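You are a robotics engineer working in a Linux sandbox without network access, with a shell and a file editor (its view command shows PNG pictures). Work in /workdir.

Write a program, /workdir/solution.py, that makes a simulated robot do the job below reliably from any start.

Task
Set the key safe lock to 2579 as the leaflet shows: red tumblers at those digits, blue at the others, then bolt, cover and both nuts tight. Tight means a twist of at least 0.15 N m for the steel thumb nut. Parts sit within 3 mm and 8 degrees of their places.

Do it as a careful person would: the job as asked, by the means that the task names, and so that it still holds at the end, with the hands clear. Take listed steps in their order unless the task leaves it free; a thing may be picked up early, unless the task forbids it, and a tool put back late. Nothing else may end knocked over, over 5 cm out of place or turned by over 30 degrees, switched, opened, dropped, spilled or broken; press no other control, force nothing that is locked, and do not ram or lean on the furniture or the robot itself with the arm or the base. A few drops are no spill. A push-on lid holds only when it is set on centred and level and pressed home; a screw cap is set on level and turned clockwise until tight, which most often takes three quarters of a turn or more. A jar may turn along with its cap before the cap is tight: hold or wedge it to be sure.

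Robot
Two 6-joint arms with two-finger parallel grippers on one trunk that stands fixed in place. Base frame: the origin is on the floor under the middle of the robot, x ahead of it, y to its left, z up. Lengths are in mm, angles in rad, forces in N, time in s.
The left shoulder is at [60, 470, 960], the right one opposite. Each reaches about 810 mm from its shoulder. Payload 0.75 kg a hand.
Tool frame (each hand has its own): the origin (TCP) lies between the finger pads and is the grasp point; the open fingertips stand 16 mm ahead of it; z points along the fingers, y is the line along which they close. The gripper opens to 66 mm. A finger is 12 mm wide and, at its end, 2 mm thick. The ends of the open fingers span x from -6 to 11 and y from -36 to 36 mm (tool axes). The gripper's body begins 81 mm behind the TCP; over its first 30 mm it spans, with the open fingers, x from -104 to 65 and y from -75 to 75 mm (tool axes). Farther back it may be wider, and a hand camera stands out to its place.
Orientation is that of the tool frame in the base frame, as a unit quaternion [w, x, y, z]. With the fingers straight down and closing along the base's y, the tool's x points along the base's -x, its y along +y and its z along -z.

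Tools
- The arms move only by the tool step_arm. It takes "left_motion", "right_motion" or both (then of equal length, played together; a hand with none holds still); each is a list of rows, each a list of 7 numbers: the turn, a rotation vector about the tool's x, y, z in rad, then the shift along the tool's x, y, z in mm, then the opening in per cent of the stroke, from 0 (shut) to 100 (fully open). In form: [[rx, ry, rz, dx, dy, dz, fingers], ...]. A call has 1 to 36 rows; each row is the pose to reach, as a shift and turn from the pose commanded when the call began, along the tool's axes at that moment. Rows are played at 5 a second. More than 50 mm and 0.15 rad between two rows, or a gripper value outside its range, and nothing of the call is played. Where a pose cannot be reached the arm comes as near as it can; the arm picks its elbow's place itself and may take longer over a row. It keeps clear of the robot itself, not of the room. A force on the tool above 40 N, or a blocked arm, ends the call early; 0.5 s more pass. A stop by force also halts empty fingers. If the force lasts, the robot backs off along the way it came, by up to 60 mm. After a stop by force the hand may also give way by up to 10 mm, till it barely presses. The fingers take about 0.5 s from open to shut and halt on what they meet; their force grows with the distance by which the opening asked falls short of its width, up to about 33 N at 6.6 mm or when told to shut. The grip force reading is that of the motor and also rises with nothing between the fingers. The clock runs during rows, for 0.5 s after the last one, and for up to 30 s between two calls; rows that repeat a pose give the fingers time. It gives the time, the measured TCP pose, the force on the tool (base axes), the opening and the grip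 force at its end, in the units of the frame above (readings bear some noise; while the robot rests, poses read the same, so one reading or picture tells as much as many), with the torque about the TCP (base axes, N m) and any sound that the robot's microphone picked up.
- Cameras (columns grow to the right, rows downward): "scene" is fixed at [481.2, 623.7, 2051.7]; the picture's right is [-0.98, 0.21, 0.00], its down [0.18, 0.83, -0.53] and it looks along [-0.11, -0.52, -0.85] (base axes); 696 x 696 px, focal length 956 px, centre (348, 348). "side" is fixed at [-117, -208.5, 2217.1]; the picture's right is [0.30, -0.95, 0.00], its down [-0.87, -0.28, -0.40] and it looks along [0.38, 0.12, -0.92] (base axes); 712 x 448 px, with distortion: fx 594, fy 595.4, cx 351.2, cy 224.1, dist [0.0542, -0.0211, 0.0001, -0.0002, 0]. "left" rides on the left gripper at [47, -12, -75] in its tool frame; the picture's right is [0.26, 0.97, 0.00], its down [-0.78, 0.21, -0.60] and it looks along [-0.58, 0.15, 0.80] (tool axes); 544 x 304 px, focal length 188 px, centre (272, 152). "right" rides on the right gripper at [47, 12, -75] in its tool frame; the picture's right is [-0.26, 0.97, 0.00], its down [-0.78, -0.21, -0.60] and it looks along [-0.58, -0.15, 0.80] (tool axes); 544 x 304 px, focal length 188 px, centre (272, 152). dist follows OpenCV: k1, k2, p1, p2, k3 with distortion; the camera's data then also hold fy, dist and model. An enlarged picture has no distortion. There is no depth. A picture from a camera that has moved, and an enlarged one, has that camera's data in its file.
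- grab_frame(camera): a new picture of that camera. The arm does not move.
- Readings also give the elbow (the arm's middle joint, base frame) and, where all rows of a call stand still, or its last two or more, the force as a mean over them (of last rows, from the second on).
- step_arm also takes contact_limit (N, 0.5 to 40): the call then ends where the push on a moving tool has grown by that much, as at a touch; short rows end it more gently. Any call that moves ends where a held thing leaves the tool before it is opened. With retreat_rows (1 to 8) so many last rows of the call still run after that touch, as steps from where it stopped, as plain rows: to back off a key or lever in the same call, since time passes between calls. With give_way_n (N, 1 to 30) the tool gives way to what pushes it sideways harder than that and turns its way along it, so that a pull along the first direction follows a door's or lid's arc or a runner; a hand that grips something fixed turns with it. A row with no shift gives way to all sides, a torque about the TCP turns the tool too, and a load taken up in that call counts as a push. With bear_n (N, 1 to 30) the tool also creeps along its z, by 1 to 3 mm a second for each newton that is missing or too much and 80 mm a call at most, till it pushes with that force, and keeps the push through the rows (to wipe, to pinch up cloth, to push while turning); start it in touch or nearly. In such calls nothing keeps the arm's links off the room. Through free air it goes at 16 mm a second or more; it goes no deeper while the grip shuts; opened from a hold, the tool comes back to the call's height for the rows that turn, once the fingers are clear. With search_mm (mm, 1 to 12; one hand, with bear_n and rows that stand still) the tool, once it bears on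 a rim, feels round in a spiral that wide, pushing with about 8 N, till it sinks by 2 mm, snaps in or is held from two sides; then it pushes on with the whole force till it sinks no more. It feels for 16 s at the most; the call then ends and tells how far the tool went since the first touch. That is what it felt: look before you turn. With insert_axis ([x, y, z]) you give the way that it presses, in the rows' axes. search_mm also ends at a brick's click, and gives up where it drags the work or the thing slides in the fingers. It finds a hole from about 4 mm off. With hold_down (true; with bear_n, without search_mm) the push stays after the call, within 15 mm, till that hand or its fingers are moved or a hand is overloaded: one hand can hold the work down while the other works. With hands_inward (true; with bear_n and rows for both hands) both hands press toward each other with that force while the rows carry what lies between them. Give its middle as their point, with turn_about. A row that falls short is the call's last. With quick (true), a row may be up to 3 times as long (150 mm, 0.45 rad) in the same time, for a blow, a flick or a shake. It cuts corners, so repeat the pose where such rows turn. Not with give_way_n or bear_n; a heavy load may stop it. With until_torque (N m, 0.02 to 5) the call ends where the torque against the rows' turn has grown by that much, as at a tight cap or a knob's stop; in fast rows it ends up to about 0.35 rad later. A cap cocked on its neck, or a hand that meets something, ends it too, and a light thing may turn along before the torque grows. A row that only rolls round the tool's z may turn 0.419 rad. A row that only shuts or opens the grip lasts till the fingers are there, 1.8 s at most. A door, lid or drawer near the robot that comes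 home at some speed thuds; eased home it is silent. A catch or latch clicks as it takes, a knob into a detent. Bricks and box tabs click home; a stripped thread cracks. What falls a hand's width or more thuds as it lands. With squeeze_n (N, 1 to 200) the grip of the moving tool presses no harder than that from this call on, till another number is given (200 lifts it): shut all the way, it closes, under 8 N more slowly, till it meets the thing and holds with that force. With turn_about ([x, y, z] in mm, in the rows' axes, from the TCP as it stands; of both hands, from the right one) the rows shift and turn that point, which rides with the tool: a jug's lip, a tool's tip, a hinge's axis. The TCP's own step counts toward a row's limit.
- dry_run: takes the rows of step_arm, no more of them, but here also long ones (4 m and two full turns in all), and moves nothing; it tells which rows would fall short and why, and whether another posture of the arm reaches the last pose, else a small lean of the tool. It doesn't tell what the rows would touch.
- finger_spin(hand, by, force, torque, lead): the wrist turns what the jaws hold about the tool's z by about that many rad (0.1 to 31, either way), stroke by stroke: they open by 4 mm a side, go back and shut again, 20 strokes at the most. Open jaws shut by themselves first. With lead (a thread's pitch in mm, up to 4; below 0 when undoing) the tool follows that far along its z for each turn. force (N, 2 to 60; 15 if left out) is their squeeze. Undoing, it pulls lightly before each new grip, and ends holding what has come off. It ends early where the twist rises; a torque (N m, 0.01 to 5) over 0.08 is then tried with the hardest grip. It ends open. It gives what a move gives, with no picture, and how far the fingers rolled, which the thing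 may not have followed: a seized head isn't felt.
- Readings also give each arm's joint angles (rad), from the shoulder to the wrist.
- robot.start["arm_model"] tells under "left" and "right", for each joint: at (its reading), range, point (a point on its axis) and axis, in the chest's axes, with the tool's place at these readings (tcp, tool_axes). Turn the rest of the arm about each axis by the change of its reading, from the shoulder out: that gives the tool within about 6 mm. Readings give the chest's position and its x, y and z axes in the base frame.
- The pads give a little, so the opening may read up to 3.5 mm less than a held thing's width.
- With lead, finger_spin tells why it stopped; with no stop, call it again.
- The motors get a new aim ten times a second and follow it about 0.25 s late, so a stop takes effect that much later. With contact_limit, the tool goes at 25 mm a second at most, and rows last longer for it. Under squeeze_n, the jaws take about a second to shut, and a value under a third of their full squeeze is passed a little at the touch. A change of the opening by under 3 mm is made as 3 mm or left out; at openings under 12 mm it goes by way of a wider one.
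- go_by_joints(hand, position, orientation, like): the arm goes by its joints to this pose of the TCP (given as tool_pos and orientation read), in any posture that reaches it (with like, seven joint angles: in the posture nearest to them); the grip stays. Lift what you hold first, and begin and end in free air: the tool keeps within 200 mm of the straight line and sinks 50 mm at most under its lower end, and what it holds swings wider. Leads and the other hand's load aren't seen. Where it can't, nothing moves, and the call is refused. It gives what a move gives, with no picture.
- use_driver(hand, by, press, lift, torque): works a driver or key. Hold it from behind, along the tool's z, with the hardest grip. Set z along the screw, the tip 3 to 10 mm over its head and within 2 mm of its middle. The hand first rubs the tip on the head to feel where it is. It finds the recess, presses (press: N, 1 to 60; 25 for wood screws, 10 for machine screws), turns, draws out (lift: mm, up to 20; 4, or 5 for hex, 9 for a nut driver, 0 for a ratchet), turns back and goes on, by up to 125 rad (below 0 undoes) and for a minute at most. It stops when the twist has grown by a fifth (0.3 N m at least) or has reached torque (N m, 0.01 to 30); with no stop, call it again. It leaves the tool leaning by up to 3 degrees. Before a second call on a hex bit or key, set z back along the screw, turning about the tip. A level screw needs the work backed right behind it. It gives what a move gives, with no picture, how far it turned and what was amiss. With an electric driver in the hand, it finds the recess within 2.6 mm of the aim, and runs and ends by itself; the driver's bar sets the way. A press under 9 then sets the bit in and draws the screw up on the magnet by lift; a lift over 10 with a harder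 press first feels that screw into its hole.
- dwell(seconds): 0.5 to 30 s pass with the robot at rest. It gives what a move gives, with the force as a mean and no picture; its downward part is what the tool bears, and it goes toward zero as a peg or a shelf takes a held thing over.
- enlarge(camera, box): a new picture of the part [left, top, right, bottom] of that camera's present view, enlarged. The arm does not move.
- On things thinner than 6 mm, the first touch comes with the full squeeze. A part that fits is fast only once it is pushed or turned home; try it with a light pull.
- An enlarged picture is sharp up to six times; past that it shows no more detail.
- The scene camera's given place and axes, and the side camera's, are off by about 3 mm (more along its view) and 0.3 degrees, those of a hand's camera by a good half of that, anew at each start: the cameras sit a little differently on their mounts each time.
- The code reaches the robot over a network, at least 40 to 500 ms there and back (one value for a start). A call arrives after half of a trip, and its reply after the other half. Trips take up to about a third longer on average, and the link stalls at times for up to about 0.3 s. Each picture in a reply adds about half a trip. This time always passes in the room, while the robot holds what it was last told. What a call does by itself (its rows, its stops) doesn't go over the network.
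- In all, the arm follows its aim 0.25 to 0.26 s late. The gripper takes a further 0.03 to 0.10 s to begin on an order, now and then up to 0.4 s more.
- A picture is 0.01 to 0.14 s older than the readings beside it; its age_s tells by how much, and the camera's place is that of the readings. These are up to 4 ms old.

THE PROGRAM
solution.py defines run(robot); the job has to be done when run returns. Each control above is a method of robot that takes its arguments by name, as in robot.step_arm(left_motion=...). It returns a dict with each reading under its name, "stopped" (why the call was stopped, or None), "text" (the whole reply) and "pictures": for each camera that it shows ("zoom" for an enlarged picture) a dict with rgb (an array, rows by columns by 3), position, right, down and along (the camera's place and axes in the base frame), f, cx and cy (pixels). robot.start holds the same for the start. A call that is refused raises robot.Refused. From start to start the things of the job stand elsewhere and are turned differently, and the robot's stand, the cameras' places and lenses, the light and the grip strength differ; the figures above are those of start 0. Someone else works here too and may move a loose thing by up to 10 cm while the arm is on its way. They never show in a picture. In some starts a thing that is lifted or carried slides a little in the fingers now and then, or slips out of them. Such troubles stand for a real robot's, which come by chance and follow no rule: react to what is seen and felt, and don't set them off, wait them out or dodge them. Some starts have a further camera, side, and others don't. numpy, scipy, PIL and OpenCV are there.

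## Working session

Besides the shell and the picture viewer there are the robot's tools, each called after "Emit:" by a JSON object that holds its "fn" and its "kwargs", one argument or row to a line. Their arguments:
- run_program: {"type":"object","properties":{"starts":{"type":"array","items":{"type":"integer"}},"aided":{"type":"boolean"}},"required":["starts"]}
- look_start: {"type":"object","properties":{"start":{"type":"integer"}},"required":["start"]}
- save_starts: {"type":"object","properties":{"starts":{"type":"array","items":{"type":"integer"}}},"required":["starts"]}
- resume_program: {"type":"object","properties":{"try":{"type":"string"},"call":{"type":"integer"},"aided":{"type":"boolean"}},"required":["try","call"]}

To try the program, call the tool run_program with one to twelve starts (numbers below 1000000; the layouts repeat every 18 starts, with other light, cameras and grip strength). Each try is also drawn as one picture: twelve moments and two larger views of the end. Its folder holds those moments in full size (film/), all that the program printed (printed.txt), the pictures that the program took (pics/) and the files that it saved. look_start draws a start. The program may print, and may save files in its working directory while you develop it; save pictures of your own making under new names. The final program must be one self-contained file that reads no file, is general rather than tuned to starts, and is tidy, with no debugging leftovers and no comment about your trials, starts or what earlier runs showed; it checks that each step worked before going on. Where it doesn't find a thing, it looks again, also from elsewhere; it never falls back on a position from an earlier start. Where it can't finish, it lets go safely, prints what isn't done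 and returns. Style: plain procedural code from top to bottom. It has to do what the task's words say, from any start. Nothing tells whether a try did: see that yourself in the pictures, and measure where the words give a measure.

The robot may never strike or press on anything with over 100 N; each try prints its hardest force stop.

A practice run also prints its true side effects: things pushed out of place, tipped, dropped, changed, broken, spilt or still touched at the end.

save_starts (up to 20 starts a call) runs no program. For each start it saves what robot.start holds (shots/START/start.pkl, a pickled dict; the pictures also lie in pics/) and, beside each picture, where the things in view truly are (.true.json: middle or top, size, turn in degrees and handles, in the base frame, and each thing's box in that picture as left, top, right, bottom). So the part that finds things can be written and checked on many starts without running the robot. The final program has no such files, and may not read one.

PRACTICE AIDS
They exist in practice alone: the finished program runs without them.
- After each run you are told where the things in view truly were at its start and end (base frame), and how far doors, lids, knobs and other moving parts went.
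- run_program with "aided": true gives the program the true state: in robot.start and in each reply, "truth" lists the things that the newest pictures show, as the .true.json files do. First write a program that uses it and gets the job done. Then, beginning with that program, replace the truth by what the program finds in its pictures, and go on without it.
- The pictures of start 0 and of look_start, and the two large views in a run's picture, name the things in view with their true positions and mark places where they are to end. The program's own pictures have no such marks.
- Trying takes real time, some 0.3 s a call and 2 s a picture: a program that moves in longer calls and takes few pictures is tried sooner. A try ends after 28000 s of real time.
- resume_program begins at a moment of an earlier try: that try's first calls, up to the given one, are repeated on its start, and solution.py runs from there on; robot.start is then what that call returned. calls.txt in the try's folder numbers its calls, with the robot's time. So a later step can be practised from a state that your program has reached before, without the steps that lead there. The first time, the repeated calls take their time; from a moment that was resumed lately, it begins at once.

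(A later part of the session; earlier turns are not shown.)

Emit:
{"fn": "run_program", "kwargs": {
  "starts": [77,95,49,67,76,53,42,46,47,48,51,20]
}}

```text
start 77: the program ran to its end; ended at 2155 s after 1174 calls; force stops 0; side effects: none; picture: runs/024_start77/film.png
truly, at the start (base frame, mm): blue tumbler middle [533.0, 124.0, 919.0], turned 53.0 degrees; red tumbler middle [535.0, 279.0, 919.0], turned 75.0 degrees; blue tumbler middle [374.0, 90.0, 919.0], turned -25.0 degrees; blue tumbler middle [380.0, 316.0, 919.0], turned -94.0 degrees; red tumbler middle [378.0, 280.0, 919.0], turned -89.0 degrees; blue tumbler middle [539.0, 200.0, 919.0], turned 154.0 degrees; red tumbler middle [487.0, 162.0, 925.0], turned -90.0 degrees; blue tumbler middle [377.0, 127.0, 919.0], turned 166.0 degrees; red tumbler middle [385.0, 188.0, 919.0], turned 7.0 degrees; blue tumbler middle [533.0, 170.0, 919.0], turned 135.0 degrees; brass latch bolt middle [437.0, -304.0, 919.0], turned 38.0 degrees; black lock cover middle [513.0, -252.0, 920.0], turned 99.0 degrees; steel thumb nut middle [436.0, -249.0, 912.0], turned 146.0 degrees; steel thumb nut middle [448.0, -142.0, 912.0], turned 80.0 degrees; tumbler block middle [463.0, 230.0, 912.0], turned -90.0 degrees; key safe door middle [473.0, 4.0, 934.0], turned -90.0 degrees
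truly, at the end (base frame, mm): blue tumbler middle [491.0, 57.0, 933.0], turned 88.0 degrees; red tumbler middle [456.0, 37.0, 933.0], turned 88.0 degrees; blue tumbler middle [490.0, 14.0, 933.0], turned -92.0 degrees; blue tumbler middle [455.0, -29.0, 933.0], turned -92.0 degrees; red tumbler middle [456.0, -7.0, 933.0], turned 89.0 degrees; blue tumbler middle [456.0, 15.0, 933.0], turned 88.0 degrees; red tumbler middle [490.0, 36.0, 933.0], turned -92.0 degrees; blue tumbler middle [489.0, -8.0, 933.0], turned 88.0 degrees; red tumbler middle [489.0, -30.0, 933.0], turned -92.0 degrees; blue tumbler middle [457.0, 59.0, 933.0], turned 88.0 degrees; brass latch bolt middle [470.0, -76.0, 933.0], turned -92.0 degrees; black lock cover middle [473.0, 14.0, 948.0], turned -92.0 degrees; steel thumb nut middle [471.0, -50.0, 959.0], turned -142.0 degrees; steel thumb nut middle [475.0, 78.0, 959.0], turned 86.0 degrees; rubber grommet middle [400.0, -473.0, 910.0], turned -90.0 degrees; rubber grommet middle [400.0, -518.0, 910.0], turned -90.0 degrees
truly, parts that move: guide book drawer slides from 0 (shut) to 275 (open) mm: 0 at the start, 0 to 0 on the way, 0 at the end
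The lock is set to 2579 and both nuts are tight.
calls 1174 time 2154.8

start 95: the program ran to its end; ended at 3863 s after 2857 calls; force stops 1, the hardest at 40 N; side effects: none; picture: runs/024_start95/film.png
truly, at the start (base frame, mm): blue tumbler middle [533.0, 123.0, 919.0], turned 53.0 degrees; red tumbler middle [535.0, 279.0, 919.0], turned 75.0 degrees; blue tumbler middle [374.0, 90.0, 919.0], turned -25.0 degrees; blue tumbler middle [380.0, 316.0, 919.0], turned -94.0 degrees; red tumbler middle [378.0, 280.0, 919.0], turned -89.0 degrees; blue tumbler middle [539.0, 200.0, 919.0], turned 154.0 degrees; red tumbler middle [487.0, 162.0, 925.0], turned -90.0 degrees; blue tumbler middle [377.0, 127.0, 919.0], turned 166.0 degrees; red tumbler middle [385.0, 188.0, 919.0], turned 7.0 degrees; blue tumbler middle [533.0, 170.0, 919.0], turned 135.0 degrees; brass latch bolt middle [437.0, -304.0, 919.0], turned 38.0 degrees; black lock cover middle [513.0, -252.0, 920.0], turned 99.0 degrees; steel thumb nut middle [436.0, -249.0, 912.0], turned 146.0 degrees; steel thumb nut middle [448.0, -142.0, 912.0], turned 80.0 degrees; tumbler block middle [463.0, 230.0, 912.0], turned -90.0 degrees; key safe door middle [473.0, 4.0, 934.0], turned -90.0 degrees
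truly, at the end (base frame, mm): blue tumbler middle [503.0, 20.0, 933.0], turned -87.0 degrees; red tumbler middle [471.0, -4.0, 933.0], turned 94.0 degrees; blue tumbler middle [500.0, 64.0, 933.0], turned 94.0 degrees; blue tumbler middle [472.0, -25.0, 933.0], turned -86.0 degrees; red tumbler middle [468.0, 40.0, 933.0], turned -86.0 degrees; blue tumbler middle [469.0, 18.0, 933.0], turned 94.0 degrees; red tumbler middle [501.0, 42.0, 933.0], turned -87.0 degrees; blue tumbler middle [504.0, -2.0, 933.0], turned 94.0 degrees; red tumbler middle [506.0, -23.0, 933.0], turned -86.0 degrees; blue tumbler middle [466.0, 62.0, 933.0], turned 93.0 degrees; brass latch bolt middle [492.0, -71.0, 933.0], turned -86.0 degrees; black lock cover middle [486.0, 19.0, 948.0], turned -87.0 degrees; steel thumb nut middle [490.0, -45.0, 959.0], turned -134.0 degrees; steel thumb nut middle [482.0, 83.0, 959.0], turned -133.0 degrees; rubber grommet middle [400.0, -473.0, 910.0], turned -90.0 degrees; rubber grommet middle [400.0, -518.0, 910.0], turned -90.0 degrees
truly, parts that move: guide book drawer slides from 0 (shut) to 275 (open) mm: 0 at the start, 0 to 0 on the way, 0 at the end
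The lock is set to 2579 and both nuts are tight.
calls 2857 time 3863.2

start 49: the program ran to its end; ended at 4301 s after 2595 calls; force stops 1, the hardest at 40 N; side effects: none; picture: runs/024_start49/film.png
truly, at the start (base frame, mm): blue tumbler middle [487.0, 96.0, 925.0], turned -90.0 degrees; red tumbler middle [487.0, 198.0, 925.0], turned -90.0 degrees; blue tumbler middle [381.0, 61.0, 919.0], turned -132.0 degrees; blue tumbler middle [364.0, 219.0, 919.0], turned -150.0 degrees; red tumbler middle [388.0, 24.0, 919.0], turned 175.0 degrees; blue tumbler middle [516.0, 23.0, 919.0], turned -80.0 degrees; red tumbler middle [546.0, 83.0, 919.0], turned 39.0 degrees; blue tumbler middle [467.0, 24.0, 919.0], turned -82.0 degrees; red tumbler middle [389.0, 111.0, 919.0], turned 180.0 degrees; blue tumbler middle [518.0, 165.0, 919.0], turned -93.0 degrees; brass latch bolt middle [397.0, -442.0, 919.0], turned 2.0 degrees; black lock cover middle [478.0, -301.0, 920.0], turned 82.0 degrees; steel thumb nut middle [386.0, -194.0, 912.0], turned -8.0 degrees; steel thumb nut middle [401.0, -364.0, 912.0], turned -43.0 degrees; key safe door middle [473.0, -96.0, 934.0], turned -90.0 degrees; tumbler block middle [463.0, 130.0, 912.0], turned -90.0 degrees
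truly, at the end (base frame, mm): blue tumbler middle [488.0, -82.0, 933.0], turned -89.0 degrees; red tumbler middle [455.0, -104.0, 933.0], turned -90.0 degrees; blue tumbler middle [488.0, -104.0, 933.0], turned -89.0 degrees; blue tumbler middle [455.0, -82.0, 933.0], turned 91.0 degrees; red tumbler middle [488.0, -60.0, 933.0], turned 91.0 degrees; blue tumbler middle [455.0, -126.0, 933.0], turned -90.0 degrees; red tumbler middle [489.0, -126.0, 933.0], turned 91.0 degrees; blue tumbler middle [488.0, -38.0, 933.0], turned -89.0 degrees; red tumbler middle [454.0, -60.0, 933.0], turned 90.0 degrees; blue tumbler middle [454.0, -38.0, 933.0], turned -89.0 degrees; brass latch bolt middle [472.0, -172.0, 933.0], turned 91.0 degrees; black lock cover middle [472.0, -82.0, 948.0], turned 91.0 degrees; steel thumb nut middle [471.0, -18.0, 960.0], turned -54.0 degrees; steel thumb nut middle [401.0, -364.0, 912.0], turned -43.0 degrees; key safe door middle [471.0, -93.0, 934.0], turned -89.0 degrees; tumbler block middle [463.0, 129.0, 912.0], turned -90.0 degrees
truly, parts that move: guide book drawer slides from 0 (shut) to 275 (open) mm: 0 at the start, 0 to 0 on the way, 0 at the end
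Traceback (most recent call last):
  File "solution.py", line 1853, in run
    try: _run(Spy(robot))
         ~~~~^^^^^^^^^^^^
  File "solution.py", line 1794, in run
    fill_seats(seats)
    ~~~~~~~~~~^^^^^^^
  File "solution.py", line 1787, in fill_seats
    work_on(seat, seats)
    ~~~~~~~^^^^^^^^^^^^^
  File "solution.py", line 1777, in work_on
    move_part(part, seat)
    ~~~~~~~~~^^^^^^^^^^^^
  File "solution.py", line 1758, in move_part
    tighten(hand, seat, part)
    ~~~~~~~^^^^^^^^^^^^^^^^^^
  File "solution.py", line 1734, in tighten
    tight = screw_down(hand, seat, nut)
  File "solution.py", line 1576, in screw_down
    if seat.turns > 12 or arm.grip and not regrip(hand, nut):
                                           ~~~~~~^^^^^^^^^^^
  File "solution.py", line 1519, in regrip
    settle(hand, tool, GRIP_POINT, 20, 0.7)
    ~~~~~~^^^^^^^^^^^^^^^^^^^^^^^^^^^^^^^^^
  File "solution.py", line 300, in settle
    if not play(hand, in_steps(hand, way, 10) + [aim + DITHER * moving * size for size in FADING]):
           ~~~~^^^^^^^^^^^^^^^^^^^^^^^^^^^^^^^^^^^^^^^^^^^^^^^^^^^^^^^^^^^^^^^^^^^^^^^^^^^^^^^^^^^
  File "solution.py", line 228, in play
    reply = cell.robot.step_arm(**{hand + "_motion": rows}, **options)
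  File "solution.py", line 1809, in call
    if s.t > 4300: raise RuntimeError('practice time cap')
                   ^^^^^^^^^^^^^^^^^^^^^^^^^^^^^^^^^^^^^^^
RuntimeError: practice time cap

calls 2595 time 4301.3

start 67: the program ran to its end; ended at 2740 s after 1792 calls; force stops 0; side effects: none; picture: runs/024_start67/film.png
truly, at the start (base frame, mm): blue tumbler middle [487.0, 96.0, 925.0], turned -90.0 degrees; red tumbler middle [487.0, 198.0, 925.0], turned -90.0 degrees; blue tumbler middle [381.0, 62.0, 919.0], turned -132.0 degrees; blue tumbler middle [364.0, 219.0, 919.0], turned -150.0 degrees; red tumbler middle [388.0, 24.0, 919.0], turned 175.0 degrees; blue tumbler middle [516.0, 24.0, 919.0], turned -80.0 degrees; red tumbler middle [546.0, 83.0, 919.0], turned 39.0 degrees; blue tumbler middle [467.0, 24.0, 919.0], turned -82.0 degrees; red tumbler middle [389.0, 112.0, 919.0], turned 180.0 degrees; blue tumbler middle [518.0, 165.0, 919.0], turned -93.0 degrees; brass latch bolt middle [397.0, -442.0, 919.0], turned 2.0 degrees; black lock cover middle [478.0, -301.0, 920.0], turned 82.0 degrees; steel thumb nut middle [386.0, -193.0, 912.0], turned -8.0 degrees; steel thumb nut middle [401.0, -364.0, 912.0], turned -43.0 degrees; tumbler block middle [463.0, 130.0, 912.0], turned -90.0 degrees; key safe door middle [473.0, -96.0, 934.0], turned -90.0 degrees
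truly, at the end (base frame, mm): blue tumbler middle [453.0, -37.0, 933.0], turned -89.0 degrees; red tumbler middle [454.0, -103.0, 933.0], turned -89.0 degrees; blue tumbler middle [487.0, -103.0, 933.0], turned -89.0 degrees; blue tumbler middle [454.0, -125.0, 933.0], turned -89.0 degrees; red tumbler middle [486.0, -59.0, 933.0], turned 91.0 degrees; blue tumbler middle [487.0, -81.0, 933.0], turned -89.0 degrees; red tumbler middle [488.0, -124.0, 933.0], turned 91.0 degrees; blue tumbler middle [486.0, -37.0, 933.0], turned -89.0 degrees; red tumbler middle [453.0, -59.0, 933.0], turned 91.0 degrees; blue tumbler middle [453.0, -81.0, 933.0], turned -89.0 degrees; brass latch bolt middle [471.0, -171.0, 933.0], turned 91.0 degrees; black lock cover middle [470.0, -81.0, 948.0], turned 91.0 degrees; steel thumb nut middle [469.0, -17.0, 959.0], turned 88.0 degrees; steel thumb nut middle [471.0, -145.0, 959.0], turned -82.0 degrees; rubber grommet middle [400.0, -483.0, 910.0], turned -90.0 degrees; rubber grommet middle [400.0, -528.0, 910.0], turned -90.0 degrees
truly, parts that move: guide book drawer slides from 0 (shut) to 275 (open) mm: 0 at the start, 0 to 0 on the way, 0 at the end
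The lock is set to 2579 and both nuts are tight.
calls 1792 time 2739.8

start 76: the program ran to its end; ended at 2272 s after 1129 calls; force stops 0; side effects: none; picture: runs/024_start76/film.png
truly, at the start (base frame, mm): blue tumbler middle [486.0, 122.0, 919.0], turned -111.0 degrees; red tumbler middle [467.0, 254.0, 911.0], turned 24.0 degrees; blue tumbler middle [329.0, 39.0, 919.0], turned 3.0 degrees; blue tumbler middle [336.0, 237.0, 919.0], turned -57.0 degrees; red tumbler middle [485.0, 74.0, 919.0], turned 12.0 degrees; blue tumbler middle [544.0, 275.0, 919.0], turned -38.0 degrees; red tumbler middle [344.0, 135.0, 919.0], turned -90.0 degrees; blue tumbler middle [381.0, 90.0, 919.0], turned 85.0 degrees; red tumbler middle [365.0, 243.0, 919.0], turned -4.0 degrees; blue tumbler middle [472.0, 151.0, 919.0], turned 141.0 degrees; brass latch bolt middle [331.0, -203.0, 919.0], turned -25.0 degrees; black lock cover middle [459.0, -289.0, 920.0], turned -91.0 degrees; steel thumb nut middle [395.0, -178.0, 912.0], turned 19.0 degrees; steel thumb nut middle [366.0, -306.0, 912.0], turned 118.0 degrees; tumbler block middle [413.0, 180.0, 912.0], turned -90.0 degrees; key safe door middle [423.0, -46.0, 934.0], turned -90.0 degrees
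truly, at the end (base frame, mm): blue tumbler middle [439.0, -34.0, 933.0], turned -90.0 degrees; red tumbler middle [405.0, -56.0, 933.0], turned -90.0 degrees; blue tumbler middle [405.0, -78.0, 933.0], turned -90.0 degrees; blue tumbler middle [405.0, 11.0, 933.0], turned 90.0 degrees; red tumbler middle [439.0, -11.0, 933.0], turned -90.0 degrees; blue tumbler middle [405.0, -33.0, 933.0], turned -90.0 degrees; red tumbler middle [439.0, -78.0, 933.0], turned 91.0 degrees; blue tumbler middle [439.0, 10.0, 933.0], turned 90.0 degrees; red tumbler middle [405.0, -11.0, 933.0], turned -90.0 degrees; blue tumbler middle [439.0, -55.0, 933.0], turned -90.0 degrees; brass latch bolt middle [422.0, -124.0, 933.0], turned 90.0 degrees; black lock cover middle [422.0, -33.0, 948.0], turned -90.0 degrees; steel thumb nut middle [422.0, 30.0, 959.0], turned -162.0 degrees; steel thumb nut middle [422.0, -98.0, 959.0], turned 61.0 degrees; rubber grommet middle [350.0, -478.0, 910.0], turned -90.0 degrees; rubber grommet middle [350.0, -523.0, 910.0], turned -90.0 degrees
truly, parts that move: guide book drawer slides from 0 (shut) to 275 (open) mm: 0 at the start, 0 to 0 on the way, 0 at the end
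The lock is set to 2579 and both nuts are tight.
calls 1129 time 2272.3

start 53: the program ran to its end; ended at 2527 s after 1353 calls; force stops 14, the hardest at 40 N; side effects: none; picture: runs/024_start53/film.png
truly, at the start (base frame, mm): blue tumbler middle [487.0, 46.0, 925.0], turned -90.0 degrees; red tumbler middle [548.0, 139.0, 919.0], turned -149.0 degrees; blue tumbler middle [389.0, -51.0, 919.0], turned -164.0 degrees; blue tumbler middle [387.0, 150.0, 919.0], turned -154.0 degrees; red tumbler middle [380.0, 36.0, 919.0], turned 62.0 degrees; blue tumbler middle [543.0, 102.0, 919.0], turned -128.0 degrees; red tumbler middle [487.0, 12.0, 925.0], turned -90.0 degrees; blue tumbler middle [370.0, 70.0, 919.0], turned 44.0 degrees; red tumbler middle [412.0, 88.0, 919.0], turned -178.0 degrees; blue tumbler middle [487.0, 80.0, 925.0], turned -90.0 degrees; brass latch bolt middle [456.0, -457.0, 919.0], turned 25.0 degrees; black lock cover middle [508.0, -342.0, 920.0], turned -89.0 degrees; steel thumb nut middle [369.0, -286.0, 912.0], turned 71.0 degrees; steel thumb nut middle [383.0, -358.0, 912.0], turned 11.0 degrees; tumbler block middle [463.0, 80.0, 912.0], turned -90.0 degrees; key safe door middle [473.0, -146.0, 934.0], turned -90.0 degrees
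truly, at the end (base frame, mm): blue tumbler middle [477.0, -141.0, 933.0], turned 96.0 degrees; red tumbler middle [446.0, -167.0, 933.0], turned -84.0 degrees; blue tumbler middle [472.0, -97.0, 933.0], turned -84.0 degrees; blue tumbler middle [448.0, -189.0, 933.0], turned -83.0 degrees; red tumbler middle [482.0, -185.0, 933.0], turned -83.0 degrees; blue tumbler middle [443.0, -145.0, 933.0], turned 96.0 degrees; red tumbler middle [474.0, -119.0, 933.0], turned -84.0 degrees; blue tumbler middle [438.0, -101.0, 933.0], turned 97.0 degrees; red tumbler middle [441.0, -123.0, 933.0], turned -84.0 degrees; blue tumbler middle [479.0, -163.0, 933.0], turned -84.0 degrees; brass latch bolt middle [470.0, -232.0, 933.0], turned 96.0 degrees; black lock cover middle [460.0, -143.0, 948.0], turned 96.0 degrees; steel thumb nut middle [453.0, -79.0, 959.0], turned -116.0 degrees; steel thumb nut middle [468.0, -206.0, 959.0], turned 74.0 degrees; rubber grommet middle [400.0, -533.0, 910.0], turned -90.0 degrees; red push cap middle [453.0, -533.0, 911.0], turned -90.0 degrees
truly, parts that move: guide book drawer slides from 0 (shut) to 275 (open) mm: 0 at the start, 0 to 0 on the way, 0 at the end
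The lock is set to 2579 and both nuts are tight.
calls 1353 time 2526.4

start 42: the program ran to its end; ended at 2127 s after 1122 calls; force stops 0; side effects: none; picture: runs/024_start42/film.png
truly, at the start (base frame, mm): blue tumbler middle [291.0, 55.0, 919.0], turned 88.0 degrees; red tumbler middle [449.0, 174.0, 919.0], turned -124.0 degrees; blue tumbler middle [314.0, -22.0, 919.0], turned -24.0 degrees; blue tumbler middle [278.0, 146.0, 919.0], turned -83.0 degrees; red tumbler middle [284.0, 104.0, 919.0], turned 4.0 degrees; blue tumbler middle [438.0, 122.0, 919.0], turned 140.0 degrees; red tumbler middle [365.0, -11.0, 919.0], turned 98.0 degrees; blue tumbler middle [314.0, 20.0, 911.0], turned -1.0 degrees; red tumbler middle [312.0, 100.0, 919.0], turned 75.0 degrees; blue tumbler middle [387.0, 80.0, 925.0], turned -90.0 degrees; brass latch bolt middle [314.0, -411.0, 919.0], turned 96.0 degrees; black lock cover middle [390.0, -404.0, 920.0], turned -95.0 degrees; steel thumb nut middle [341.0, -273.0, 912.0], turned -13.0 degrees; steel thumb nut middle [289.0, -348.0, 912.0], turned 173.0 degrees; tumbler block middle [363.0, 80.0, 912.0], turned -90.0 degrees; key safe door middle [373.0, -146.0, 934.0], turned -90.0 degrees
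truly, at the end (base frame, mm): blue tumbler middle [391.0, -156.0, 933.0], turned 90.0 degrees; red tumbler middle [357.0, -156.0, 933.0], turned -90.0 degrees; blue tumbler middle [391.0, -90.0, 933.0], turned 90.0 degrees; blue tumbler middle [357.0, -134.0, 933.0], turned -90.0 degrees; red tumbler middle [357.0, -112.0, 933.0], turned -90.0 degrees; blue tumbler middle [357.0, -90.0, 933.0], turned -90.0 degrees; blue tumbler middle [357.0, -178.0, 933.0], turned 90.0 degrees; red tumbler middle [391.0, -178.0, 933.0], turned -90.0 degrees; blue tumbler middle [391.0, -134.0, 933.0], turned -90.0 degrees; brass latch bolt middle [374.0, -224.0, 933.0], turned 90.0 degrees; black lock cover middle [374.0, -133.0, 948.0], turned -90.0 degrees; steel thumb nut middle [374.0, -198.0, 959.0], turned -152.0 degrees; steel thumb nut middle [374.0, -70.0, 959.0], turned -175.0 degrees; rubber grommet middle [300.0, -533.0, 910.0], turned -90.0 degrees; red push cap middle [353.0, -533.0, 911.0], turned -90.0 degrees; rubber grommet middle [300.0, -578.0, 910.0], turned -90.0 degrees
truly, parts that move: guide book drawer slides from 0 (shut) to 275 (open) mm: 0 at the start, 0 to 0 on the way, 0 at the end
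The lock is set to 2579 and both nuts are tight.
calls 1122 time 2127.2

start 46: the program ran to its end; ended at 2260 s after 1023 calls; force stops 0; side effects: none; picture: runs/024_start46/film.png
truly, at the start (base frame, mm): blue tumbler middle [387.0, -4.0, 925.0], turned -90.0 degrees; red tumbler middle [493.0, 58.0, 919.0], turned 155.0 degrees; blue tumbler middle [279.0, -60.0, 919.0], turned 109.0 degrees; blue tumbler middle [316.0, 143.0, 919.0], turned 155.0 degrees; red tumbler middle [277.0, -15.0, 919.0], turned -5.0 degrees; blue tumbler middle [442.0, 72.0, 919.0], turned -96.0 degrees; red tumbler middle [387.0, -71.0, 919.0], turned 127.0 degrees; blue tumbler middle [299.0, -32.0, 909.0], turned 20.0 degrees; red tumbler middle [276.0, 49.0, 919.0], turned 180.0 degrees; blue tumbler middle [420.0, -50.0, 919.0], turned -147.0 degrees; brass latch bolt middle [309.0, -491.0, 919.0], turned 53.0 degrees; black lock cover middle [403.0, -410.0, 920.0], turned -90.0 degrees; steel thumb nut middle [287.0, -359.0, 912.0], turned -73.0 degrees; steel thumb nut middle [324.0, -448.0, 912.0], turned 91.0 degrees; key safe door middle [373.0, -196.0, 934.0], turned -90.0 degrees; tumbler block middle [363.0, 30.0, 912.0], turned -90.0 degrees
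truly, at the end (base frame, mm): blue tumbler middle [390.0, -206.0, 933.0], turned 90.0 degrees; red tumbler middle [357.0, -206.0, 933.0], turned 90.0 degrees; blue tumbler middle [390.0, -184.0, 933.0], turned 90.0 degrees; blue tumbler middle [356.0, -184.0, 933.0], turned 90.0 degrees; red tumbler middle [391.0, -228.0, 933.0], turned -90.0 degrees; blue tumbler middle [357.0, -140.0, 933.0], turned 90.0 degrees; red tumbler middle [390.0, -162.0, 933.0], turned -90.0 degrees; blue tumbler middle [356.0, -228.0, 933.0], turned 90.0 degrees; red tumbler middle [356.0, -162.0, 933.0], turned -90.0 degrees; blue tumbler middle [390.0, -140.0, 933.0], turned -90.0 degrees; brass latch bolt middle [373.0, -274.0, 933.0], turned 90.0 degrees; black lock cover middle [374.0, -184.0, 948.0], turned -90.0 degrees; steel thumb nut middle [374.0, -120.0, 959.0], turned 113.0 degrees; steel thumb nut middle [374.0, -248.0, 959.0], turned -178.0 degrees; rubber grommet middle [300.0, -583.0, 910.0], turned -90.0 degrees; red push cap middle [353.0, -583.0, 911.0], turned -90.0 degrees
truly, parts that move: guide book drawer slides from 0 (shut) to 275 (open) mm: 0 at the start, 0 to 0 on the way, 0 at the end
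The lock is set to 2579 and both nuts are tight.
calls 1023 time 2260.2

start 47: the program ran to its end; ended at 1556 s after 921 calls; force stops 0; side effects: none; picture: runs/024_start47/film.png
truly, at the start (base frame, mm): blue tumbler middle [358.0, -75.0, 919.0], turned -107.0 degrees; red tumbler middle [387.0, 98.0, 925.0], turned -90.0 degrees; blue tumbler middle [292.0, -251.0, 919.0], turned 118.0 degrees; blue tumbler middle [286.0, 63.0, 919.0], turned -154.0 degrees; red tumbler middle [285.0, -32.0, 919.0], turned 84.0 degrees; blue tumbler middle [387.0, 64.0, 925.0], turned -90.0 degrees; red tumbler middle [297.0, -57.0, 919.0], turned -91.0 degrees; blue tumbler middle [295.0, -163.0, 919.0], turned -155.0 degrees; red tumbler middle [287.0, 14.0, 919.0], turned -151.0 degrees; blue tumbler middle [387.0, 30.0, 925.0], turned -90.0 degrees; brass latch bolt middle [350.0, -364.0, 919.0], turned -80.0 degrees; black lock cover middle [407.0, -450.0, 920.0], turned 177.0 degrees; steel thumb nut middle [279.0, -325.0, 912.0], turned -145.0 degrees; steel thumb nut middle [285.0, -378.0, 912.0], turned -126.0 degrees; key safe door middle [373.0, -196.0, 934.0], turned -90.0 degrees; door key middle [418.0, 249.0, 912.0], turned -70.0 degrees
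truly, at the end (base frame, mm): blue tumbler middle [391.0, -142.0, 933.0], turned 90.0 degrees; red tumbler middle [357.0, -208.0, 933.0], turned 90.0 degrees; blue tumbler middle [391.0, -208.0, 933.0], turned 90.0 degrees; red tumbler middle [391.0, -230.0, 933.0], turned 90.0 degrees; red tumbler middle [392.0, -163.0, 933.0], turned -90.0 degrees; blue tumbler middle [391.0, -186.0, 933.0], turned -90.0 degrees; red tumbler middle [357.0, -164.0, 933.0], turned -90.0 degrees; brass latch bolt middle [374.0, -276.0, 933.0], turned -90.0 degrees; black lock cover middle [375.0, -186.0, 948.0], turned -90.0 degrees; steel thumb nut middle [375.0, -122.0, 959.0], turned 158.0 degrees; steel thumb nut middle [374.0, -250.0, 959.0], turned -117.0 degrees; rubber grommet middle [300.0, -583.0, 910.0], turned -90.0 degrees; red push cap middle [353.0, -583.0, 911.0], turned -90.0 degrees; rubber grommet middle [300.0, -628.0, 910.0], turned -90.0 degrees; red push cap middle [353.0, -628.0, 911.0], turned -90.0 degrees; green chime cell middle [426.0, -583.0, 917.0], turned -90.0 degrees
truly, parts that move: guide book drawer slides from 0 (shut) to 275 (open) mm: 0 at the start, 0 to 0 on the way, 0 at the end
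The lock is set to 2579 and both nuts are tight.
calls 921 time 1556.0

start 48: the program ran to its end; ended at 2880 s after 1328 calls; force stops 0; side effects: none; picture: runs/024_start48/film.png
truly, at the start (base frame, mm): blue tumbler middle [387.0, -4.0, 925.0], turned -90.0 degrees; red tumbler middle [456.0, 121.0, 919.0], turned -156.0 degrees; blue tumbler middle [323.0, -63.0, 919.0], turned -100.0 degrees; blue tumbler middle [294.0, 102.0, 919.0], turned -147.0 degrees; red tumbler middle [339.0, 30.0, 925.0], turned -90.0 degrees; blue tumbler middle [387.0, 135.0, 909.0], turned 10.0 degrees; red tumbler middle [387.0, -38.0, 925.0], turned -90.0 degrees; blue tumbler middle [257.0, -87.0, 919.0], turned 64.0 degrees; red tumbler middle [364.0, 141.0, 919.0], turned -169.0 degrees; blue tumbler middle [462.0, 88.0, 919.0], turned -107.0 degrees; brass latch bolt middle [372.0, -526.0, 919.0], turned -142.0 degrees; black lock cover middle [403.0, -410.0, 920.0], turned -90.0 degrees; steel thumb nut middle [330.0, -329.0, 912.0], turned -125.0 degrees; steel thumb nut middle [341.0, -412.0, 912.0], turned -38.0 degrees; tumbler block middle [363.0, 30.0, 912.0], turned -90.0 degrees; key safe door middle [373.0, -196.0, 934.0], turned -90.0 degrees
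truly, at the end (base frame, mm): blue tumbler middle [390.0, -208.0, 933.0], turned 90.0 degrees; red tumbler middle [356.0, -163.0, 933.0], turned 90.0 degrees; blue tumbler middle [391.0, -142.0, 933.0], turned 90.0 degrees; blue tumbler middle [356.0, -142.0, 933.0], turned -90.0 degrees; red tumbler middle [390.0, -230.0, 933.0], turned 90.0 degrees; blue tumbler middle [356.0, -229.0, 933.0], turned 91.0 degrees; red tumbler middle [390.0, -164.0, 933.0], turned 90.0 degrees; blue tumbler middle [390.0, -186.0, 933.0], turned 90.0 degrees; red tumbler middle [356.0, -208.0, 933.0], turned -90.0 degrees; blue tumbler middle [356.0, -186.0, 933.0], turned -90.0 degrees; brass latch bolt middle [373.0, -275.0, 933.0], turned -90.0 degrees; black lock cover middle [374.0, -185.0, 948.0], turned -90.0 degrees; steel thumb nut middle [373.0, -121.0, 959.0], turned -96.0 degrees; steel thumb nut middle [373.0, -249.0, 959.0], turned -12.0 degrees; rubber grommet middle [300.0, -583.0, 910.0], turned -90.0 degrees; red push cap middle [353.0, -583.0, 911.0], turned -90.0 degrees
truly, parts that move: guide book drawer slides from 0 (shut) to 275 (open) mm: 0 at the start, 0 to 0 on the way, 0 at the end
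The lock is set to 2579 and both nuts are tight.
calls 1328 time 2880.2

start 51: the program ran to its end; ended at 1659 s after 959 calls; force stops 0; side effects: none; picture: runs/024_start51/film.png
truly, at the start (base frame, mm): blue tumbler middle [491.0, -154.0, 919.0], turned 56.0 degrees; red tumbler middle [557.0, 47.0, 919.0], turned 38.0 degrees; blue tumbler middle [336.0, -88.0, 919.0], turned -61.0 degrees; blue tumbler middle [372.0, 83.0, 919.0], turned 105.0 degrees; red tumbler middle [345.0, -20.0, 919.0], turned 28.0 degrees; blue tumbler middle [523.0, 4.0, 919.0], turned 35.0 degrees; red tumbler middle [338.0, -136.0, 919.0], turned -84.0 degrees; blue tumbler middle [335.0, -49.0, 919.0], turned -148.0 degrees; red tumbler middle [338.0, 19.0, 919.0], turned 79.0 degrees; blue tumbler middle [437.0, -70.0, 925.0], turned -90.0 degrees; brass latch bolt middle [348.0, -561.0, 919.0], turned 21.0 degrees; black lock cover middle [473.0, -545.0, 920.0], turned -85.0 degrees; steel thumb nut middle [348.0, -375.0, 912.0], turned 131.0 degrees; steel thumb nut middle [351.0, -446.0, 912.0], turned -47.0 degrees; key safe door middle [423.0, -296.0, 934.0], turned -90.0 degrees; tumbler block middle [413.0, -70.0, 912.0], turned -90.0 degrees
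truly, at the end (base frame, mm): blue tumbler middle [441.0, -242.0, 933.0], turned 89.0 degrees; red tumbler middle [406.0, -308.0, 933.0], turned 90.0 degrees; blue tumbler middle [440.0, -308.0, 933.0], turned 90.0 degrees; blue tumbler middle [406.0, -329.0, 933.0], turned -90.0 degrees; red tumbler middle [440.0, -330.0, 933.0], turned 90.0 degrees; blue tumbler middle [406.0, -286.0, 933.0], turned -90.0 degrees; red tumbler middle [440.0, -264.0, 933.0], turned -90.0 degrees; blue tumbler middle [406.0, -241.0, 933.0], turned 90.0 degrees; blue tumbler middle [440.0, -285.0, 933.0], turned 90.0 degrees; brass latch bolt middle [423.0, -375.0, 933.0], turned 90.0 degrees; black lock cover middle [423.0, -286.0, 948.0], turned -91.0 degrees; steel thumb nut middle [424.0, -221.0, 959.0], turned 118.0 degrees; steel thumb nut middle [423.0, -349.0, 959.0], turned 28.0 degrees; rubber grommet middle [350.0, -683.0, 910.0], turned -90.0 degrees; key safe door middle [423.0, -296.0, 934.0], turned -90.0 degrees; red push cap middle [403.0, -683.0, 911.0], turned -90.0 degrees
truly, parts that move: guide book drawer slides from 0 (shut) to 275 (open) mm: 0 at the start, 0 to 0 on the way, 0 at the end
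The lock is set to 2579 and both nuts are tight.
calls 959 time 1658.9

start 20: the program ran to its end; ended at 1999 s after 1046 calls; force stops 0; side effects: none; picture: runs/024_start20/film.png
truly, at the start (base frame, mm): blue tumbler middle [384.0, 26.0, 919.0], turned 131.0 degrees; red tumbler middle [511.0, 179.0, 919.0], turned 162.0 degrees; blue tumbler middle [274.0, -34.0, 919.0], turned 43.0 degrees; blue tumbler middle [339.0, 198.0, 925.0], turned -90.0 degrees; red tumbler middle [296.0, 106.0, 919.0], turned -134.0 degrees; blue tumbler middle [439.0, 116.0, 919.0], turned -165.0 degrees; red tumbler middle [304.0, -15.0, 919.0], turned -36.0 degrees; blue tumbler middle [289.0, 51.0, 919.0], turned 64.0 degrees; red tumbler middle [277.0, 223.0, 919.0], turned -135.0 degrees; blue tumbler middle [444.0, 163.0, 919.0], turned -68.0 degrees; brass latch bolt middle [342.0, -320.0, 919.0], turned -169.0 degrees; black lock cover middle [452.0, -386.0, 920.0], turned -16.0 degrees; steel thumb nut middle [343.0, -240.0, 912.0], turned -106.0 degrees; steel thumb nut middle [287.0, -260.0, 912.0], turned 6.0 degrees; tumbler block middle [363.0, 130.0, 912.0], turned -90.0 degrees; key safe door middle [373.0, -96.0, 934.0], turned -90.0 degrees
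truly, at the end (base frame, mm): blue tumbler middle [389.0, -41.0, 933.0], turned -90.0 degrees; red tumbler middle [355.0, -63.0, 933.0], turned -90.0 degrees; blue tumbler middle [389.0, -85.0, 933.0], turned 90.0 degrees; blue tumbler middle [355.0, -129.0, 933.0], turned 90.0 degrees; red tumbler middle [389.0, -129.0, 933.0], turned 90.0 degrees; blue tumbler middle [355.0, -41.0, 933.0], turned -90.0 degrees; red tumbler middle [389.0, -63.0, 933.0], turned -90.0 degrees; blue tumbler middle [389.0, -107.0, 933.0], turned 90.0 degrees; red tumbler middle [355.0, -107.0, 933.0], turned 90.0 degrees; blue tumbler middle [356.0, -85.0, 933.0], turned -90.0 degrees; brass latch bolt middle [372.0, -175.0, 933.0], turned -90.0 degrees; black lock cover middle [373.0, -84.0, 948.0], turned -90.0 degrees; steel thumb nut middle [373.0, -21.0, 959.0], turned 168.0 degrees; steel thumb nut middle [372.0, -149.0, 959.0], turned 127.0 degrees; rubber grommet middle [300.0, -483.0, 910.0], turned -90.0 degrees; rubber grommet middle [300.0, -528.0, 910.0], turned -90.0 degrees
truly, parts that move: guide book drawer slides from 0 (shut) to 275 (open) mm: 0 at the start, 0 to 0 on the way, 0 at the end
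The lock is set to 2579 and both nuts are tight.
calls 1046 time 1998.6
```

```bash
cd /workdir && ls runs | tail -14 && grep -n "CHECKPOINT" runs/024_start49/trace.txt | tail -40
```

```text
023_start59
023_start62
024_start20
024_start42
024_start46
024_start47
024_start48
024_start49
024_start51
024_start53
024_start67
024_start76
024_start77
024_start95
18:[84 201s] CHECKPOINT red tumbler at 2
99:[164 393s] CHECKPOINT red tumbler at 5
121:[192 440s] CHECKPOINT red tumbler at 5
162:[235 510s] CHECKPOINT red tumbler at 7
186:[266 570s] CHECKPOINT red tumbler at 7
226:[309 643s] CHECKPOINT red tumbler at 9
247:[336 690s] CHECKPOINT red tumbler at 9
276:[370 744s] CHECKPOINT blue tumbler at 1
295:[395 788s] CHECKPOINT blue tumbler at 1
329:[432 848s] CHECKPOINT blue tumbler at 3
397:[516 1013s] CHECKPOINT blue tumbler at 3
417:[541 1061s] CHECKPOINT blue tumbler at 3
464:[590 1149s] CHECKPOINT blue tumbler at 4
507:[634 1223s] CHECKPOINT blue tumbler at 6
531:[663 1277s] CHECKPOINT blue tumbler at 6
608:[739 1401s] CHECKPOINT blue tumbler at 8
631:[770 1458s] CHECKPOINT blue tumbler at 8
731:[865 1615s] CHECKPOINT blue tumbler at 0
757:[896 1692s] CHECKPOINT blue tumbler at 0
779:[922 1740s] CHECKPOINT blue tumbler at 0
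811:[955 1790s] CHECKPOINT bolt
846:[991 1843s] CHECKPOINT cover
906:[1037 1921s] CHECKPOINT left nut
910:[1054 1964s] CHECKPOINT left nut
```

```bash
cd /workdir && for s in 77 95 49 67 76 53 42 46 47 48 51 20; do echo "== $s: $(grep -c CHECKPOINT runs/024_start$s/trace.txt) moves; strokes $(grep -c ' stroke ' runs/024_start$s/trace.txt); regrips $(grep -c ' regrip ' runs/024_start$s/trace.txt)"; grep '!!' runs/024_start$s/trace.txt | grep -v "torque\|twist" | cut -c1-160 | head -20; done
```

```text
== 77: 17 moves; strokes 21; regrips 35
== 95: 20 moves; strokes 109; regrips 234
[1012 1801s] !! step_arm stopped in row 4 (right hand): the force on the tool passed its limit at 40 N (the readings are from after the stop); the commanded pos
[2723 3654s] !! step_arm stopped in row 1 (right hand): the held thing left the tool; the commanded pose is now the measured one []
[2761 3701s] !! step_arm stopped in row 2 (right hand): the held thing left the tool; the commanded pose is now the measured one []
== 49: 24 moves; strokes 62; regrips 174
[1072 1997s] !! step_arm stopped in row 5 (right hand): the force on the tool passed its limit at 40 N (the readings are from after the stop); the commanded pos
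== 67: 22 moves; strokes 71; regrips 115
== 76: 21 moves; strokes 17; regrips 20
== 53: 21 moves; strokes 26; regrips 53
[886 1708s] !! step_arm stopped in row 2 (right hand): the force on the tool passed its limit at 40 N (the readings are from after the stop); the commanded pose
[887 1714s] !! step_arm stopped in row 20 (right hand): the force on the tool passed its limit at 40 N (the readings are from after the stop); the commanded pos
[893 1727s] !! step_arm stopped in row 19 (right hand): the force on the tool passed its limit at 40 N (the readings are from after the stop); the commanded pos
[921 1794s] !! step_arm stopped in row 6 (right hand): the force on the tool passed its limit at 40 N (the readings are from after the stop); the commanded pose
[946 1824s] !! step_arm stopped in row 2 (right hand): the force on the tool passed its limit at 40 N (the readings are from after the stop); the commanded pose
[947 1829s] !! step_arm stopped in row 20 (right hand): the force on the tool passed its limit at 40 N (the readings are from after the stop); the commanded pos
[953 1840s] !! step_arm stopped in row 10 (right hand): the force on the tool passed its limit at 40 N (the readings are from after the stop); the commanded pos
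[976 1886s] !! step_arm stopped in row 18 (right hand): the force on the tool passed its limit at 40 N (the readings are from after the stop); the commanded pos
[993 1914s] !! step_arm stopped in row 4 (right hand): the force on the tool passed its limit at 40 N (the readings are from after the stop); the commanded pose
[996 1918s] !! step_arm stopped in row 2 (right hand): the force on the tool passed its limit at 40 N (the readings are from after the stop); the commanded pose
[1006 1929s] !! step_arm stopped in row 5 (right hand): the force on the tool passed its limit at 40 N (the readings are from after the stop); the commanded pos
[1020 1952s] !! step_arm stopped in row 11 (right hand): the force on the tool passed its limit at 40 N (the readings are from after the stop); the commanded po
[1033 1968s] !! step_arm stopped in row 5 (right hand): the force on the tool passed its limit at 40 N (the readings are from after the stop); the commanded pos
[1099 2074s] !! step_arm stopped in row 9 (right hand): the force on the tool passed its limit at 40 N (the readings are from after the stop); the commanded pos
== 42: 22 moves; strokes 19; regrips 22
[923 1736s] !! step_arm stopped in row 7 (right hand): the held thing left the tool; the commanded pose is now the measured one []
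== 46: 18 moves; strokes 17; regrips 21
== 47: 15 moves; strokes 19; regrips 24
== 48: 30 moves; strokes 19; regrips 22
[834 1607s] !! step_arm stopped in row 7 (right hand): the held thing left the tool; the commanded pose is now the measured one []
[873 1714s] !! step_arm stopped in row 6 (right hand): the held thing left the tool; the commanded pose is now the measured one []
[1112 2458s] !! step_arm stopped in row 6 (right hand): the held thing left the tool; the commanded pose is now the measured one []
== 51: 17 moves; strokes 20; regrips 23
== 20: 17 moves; strokes 18; regrips 27
```

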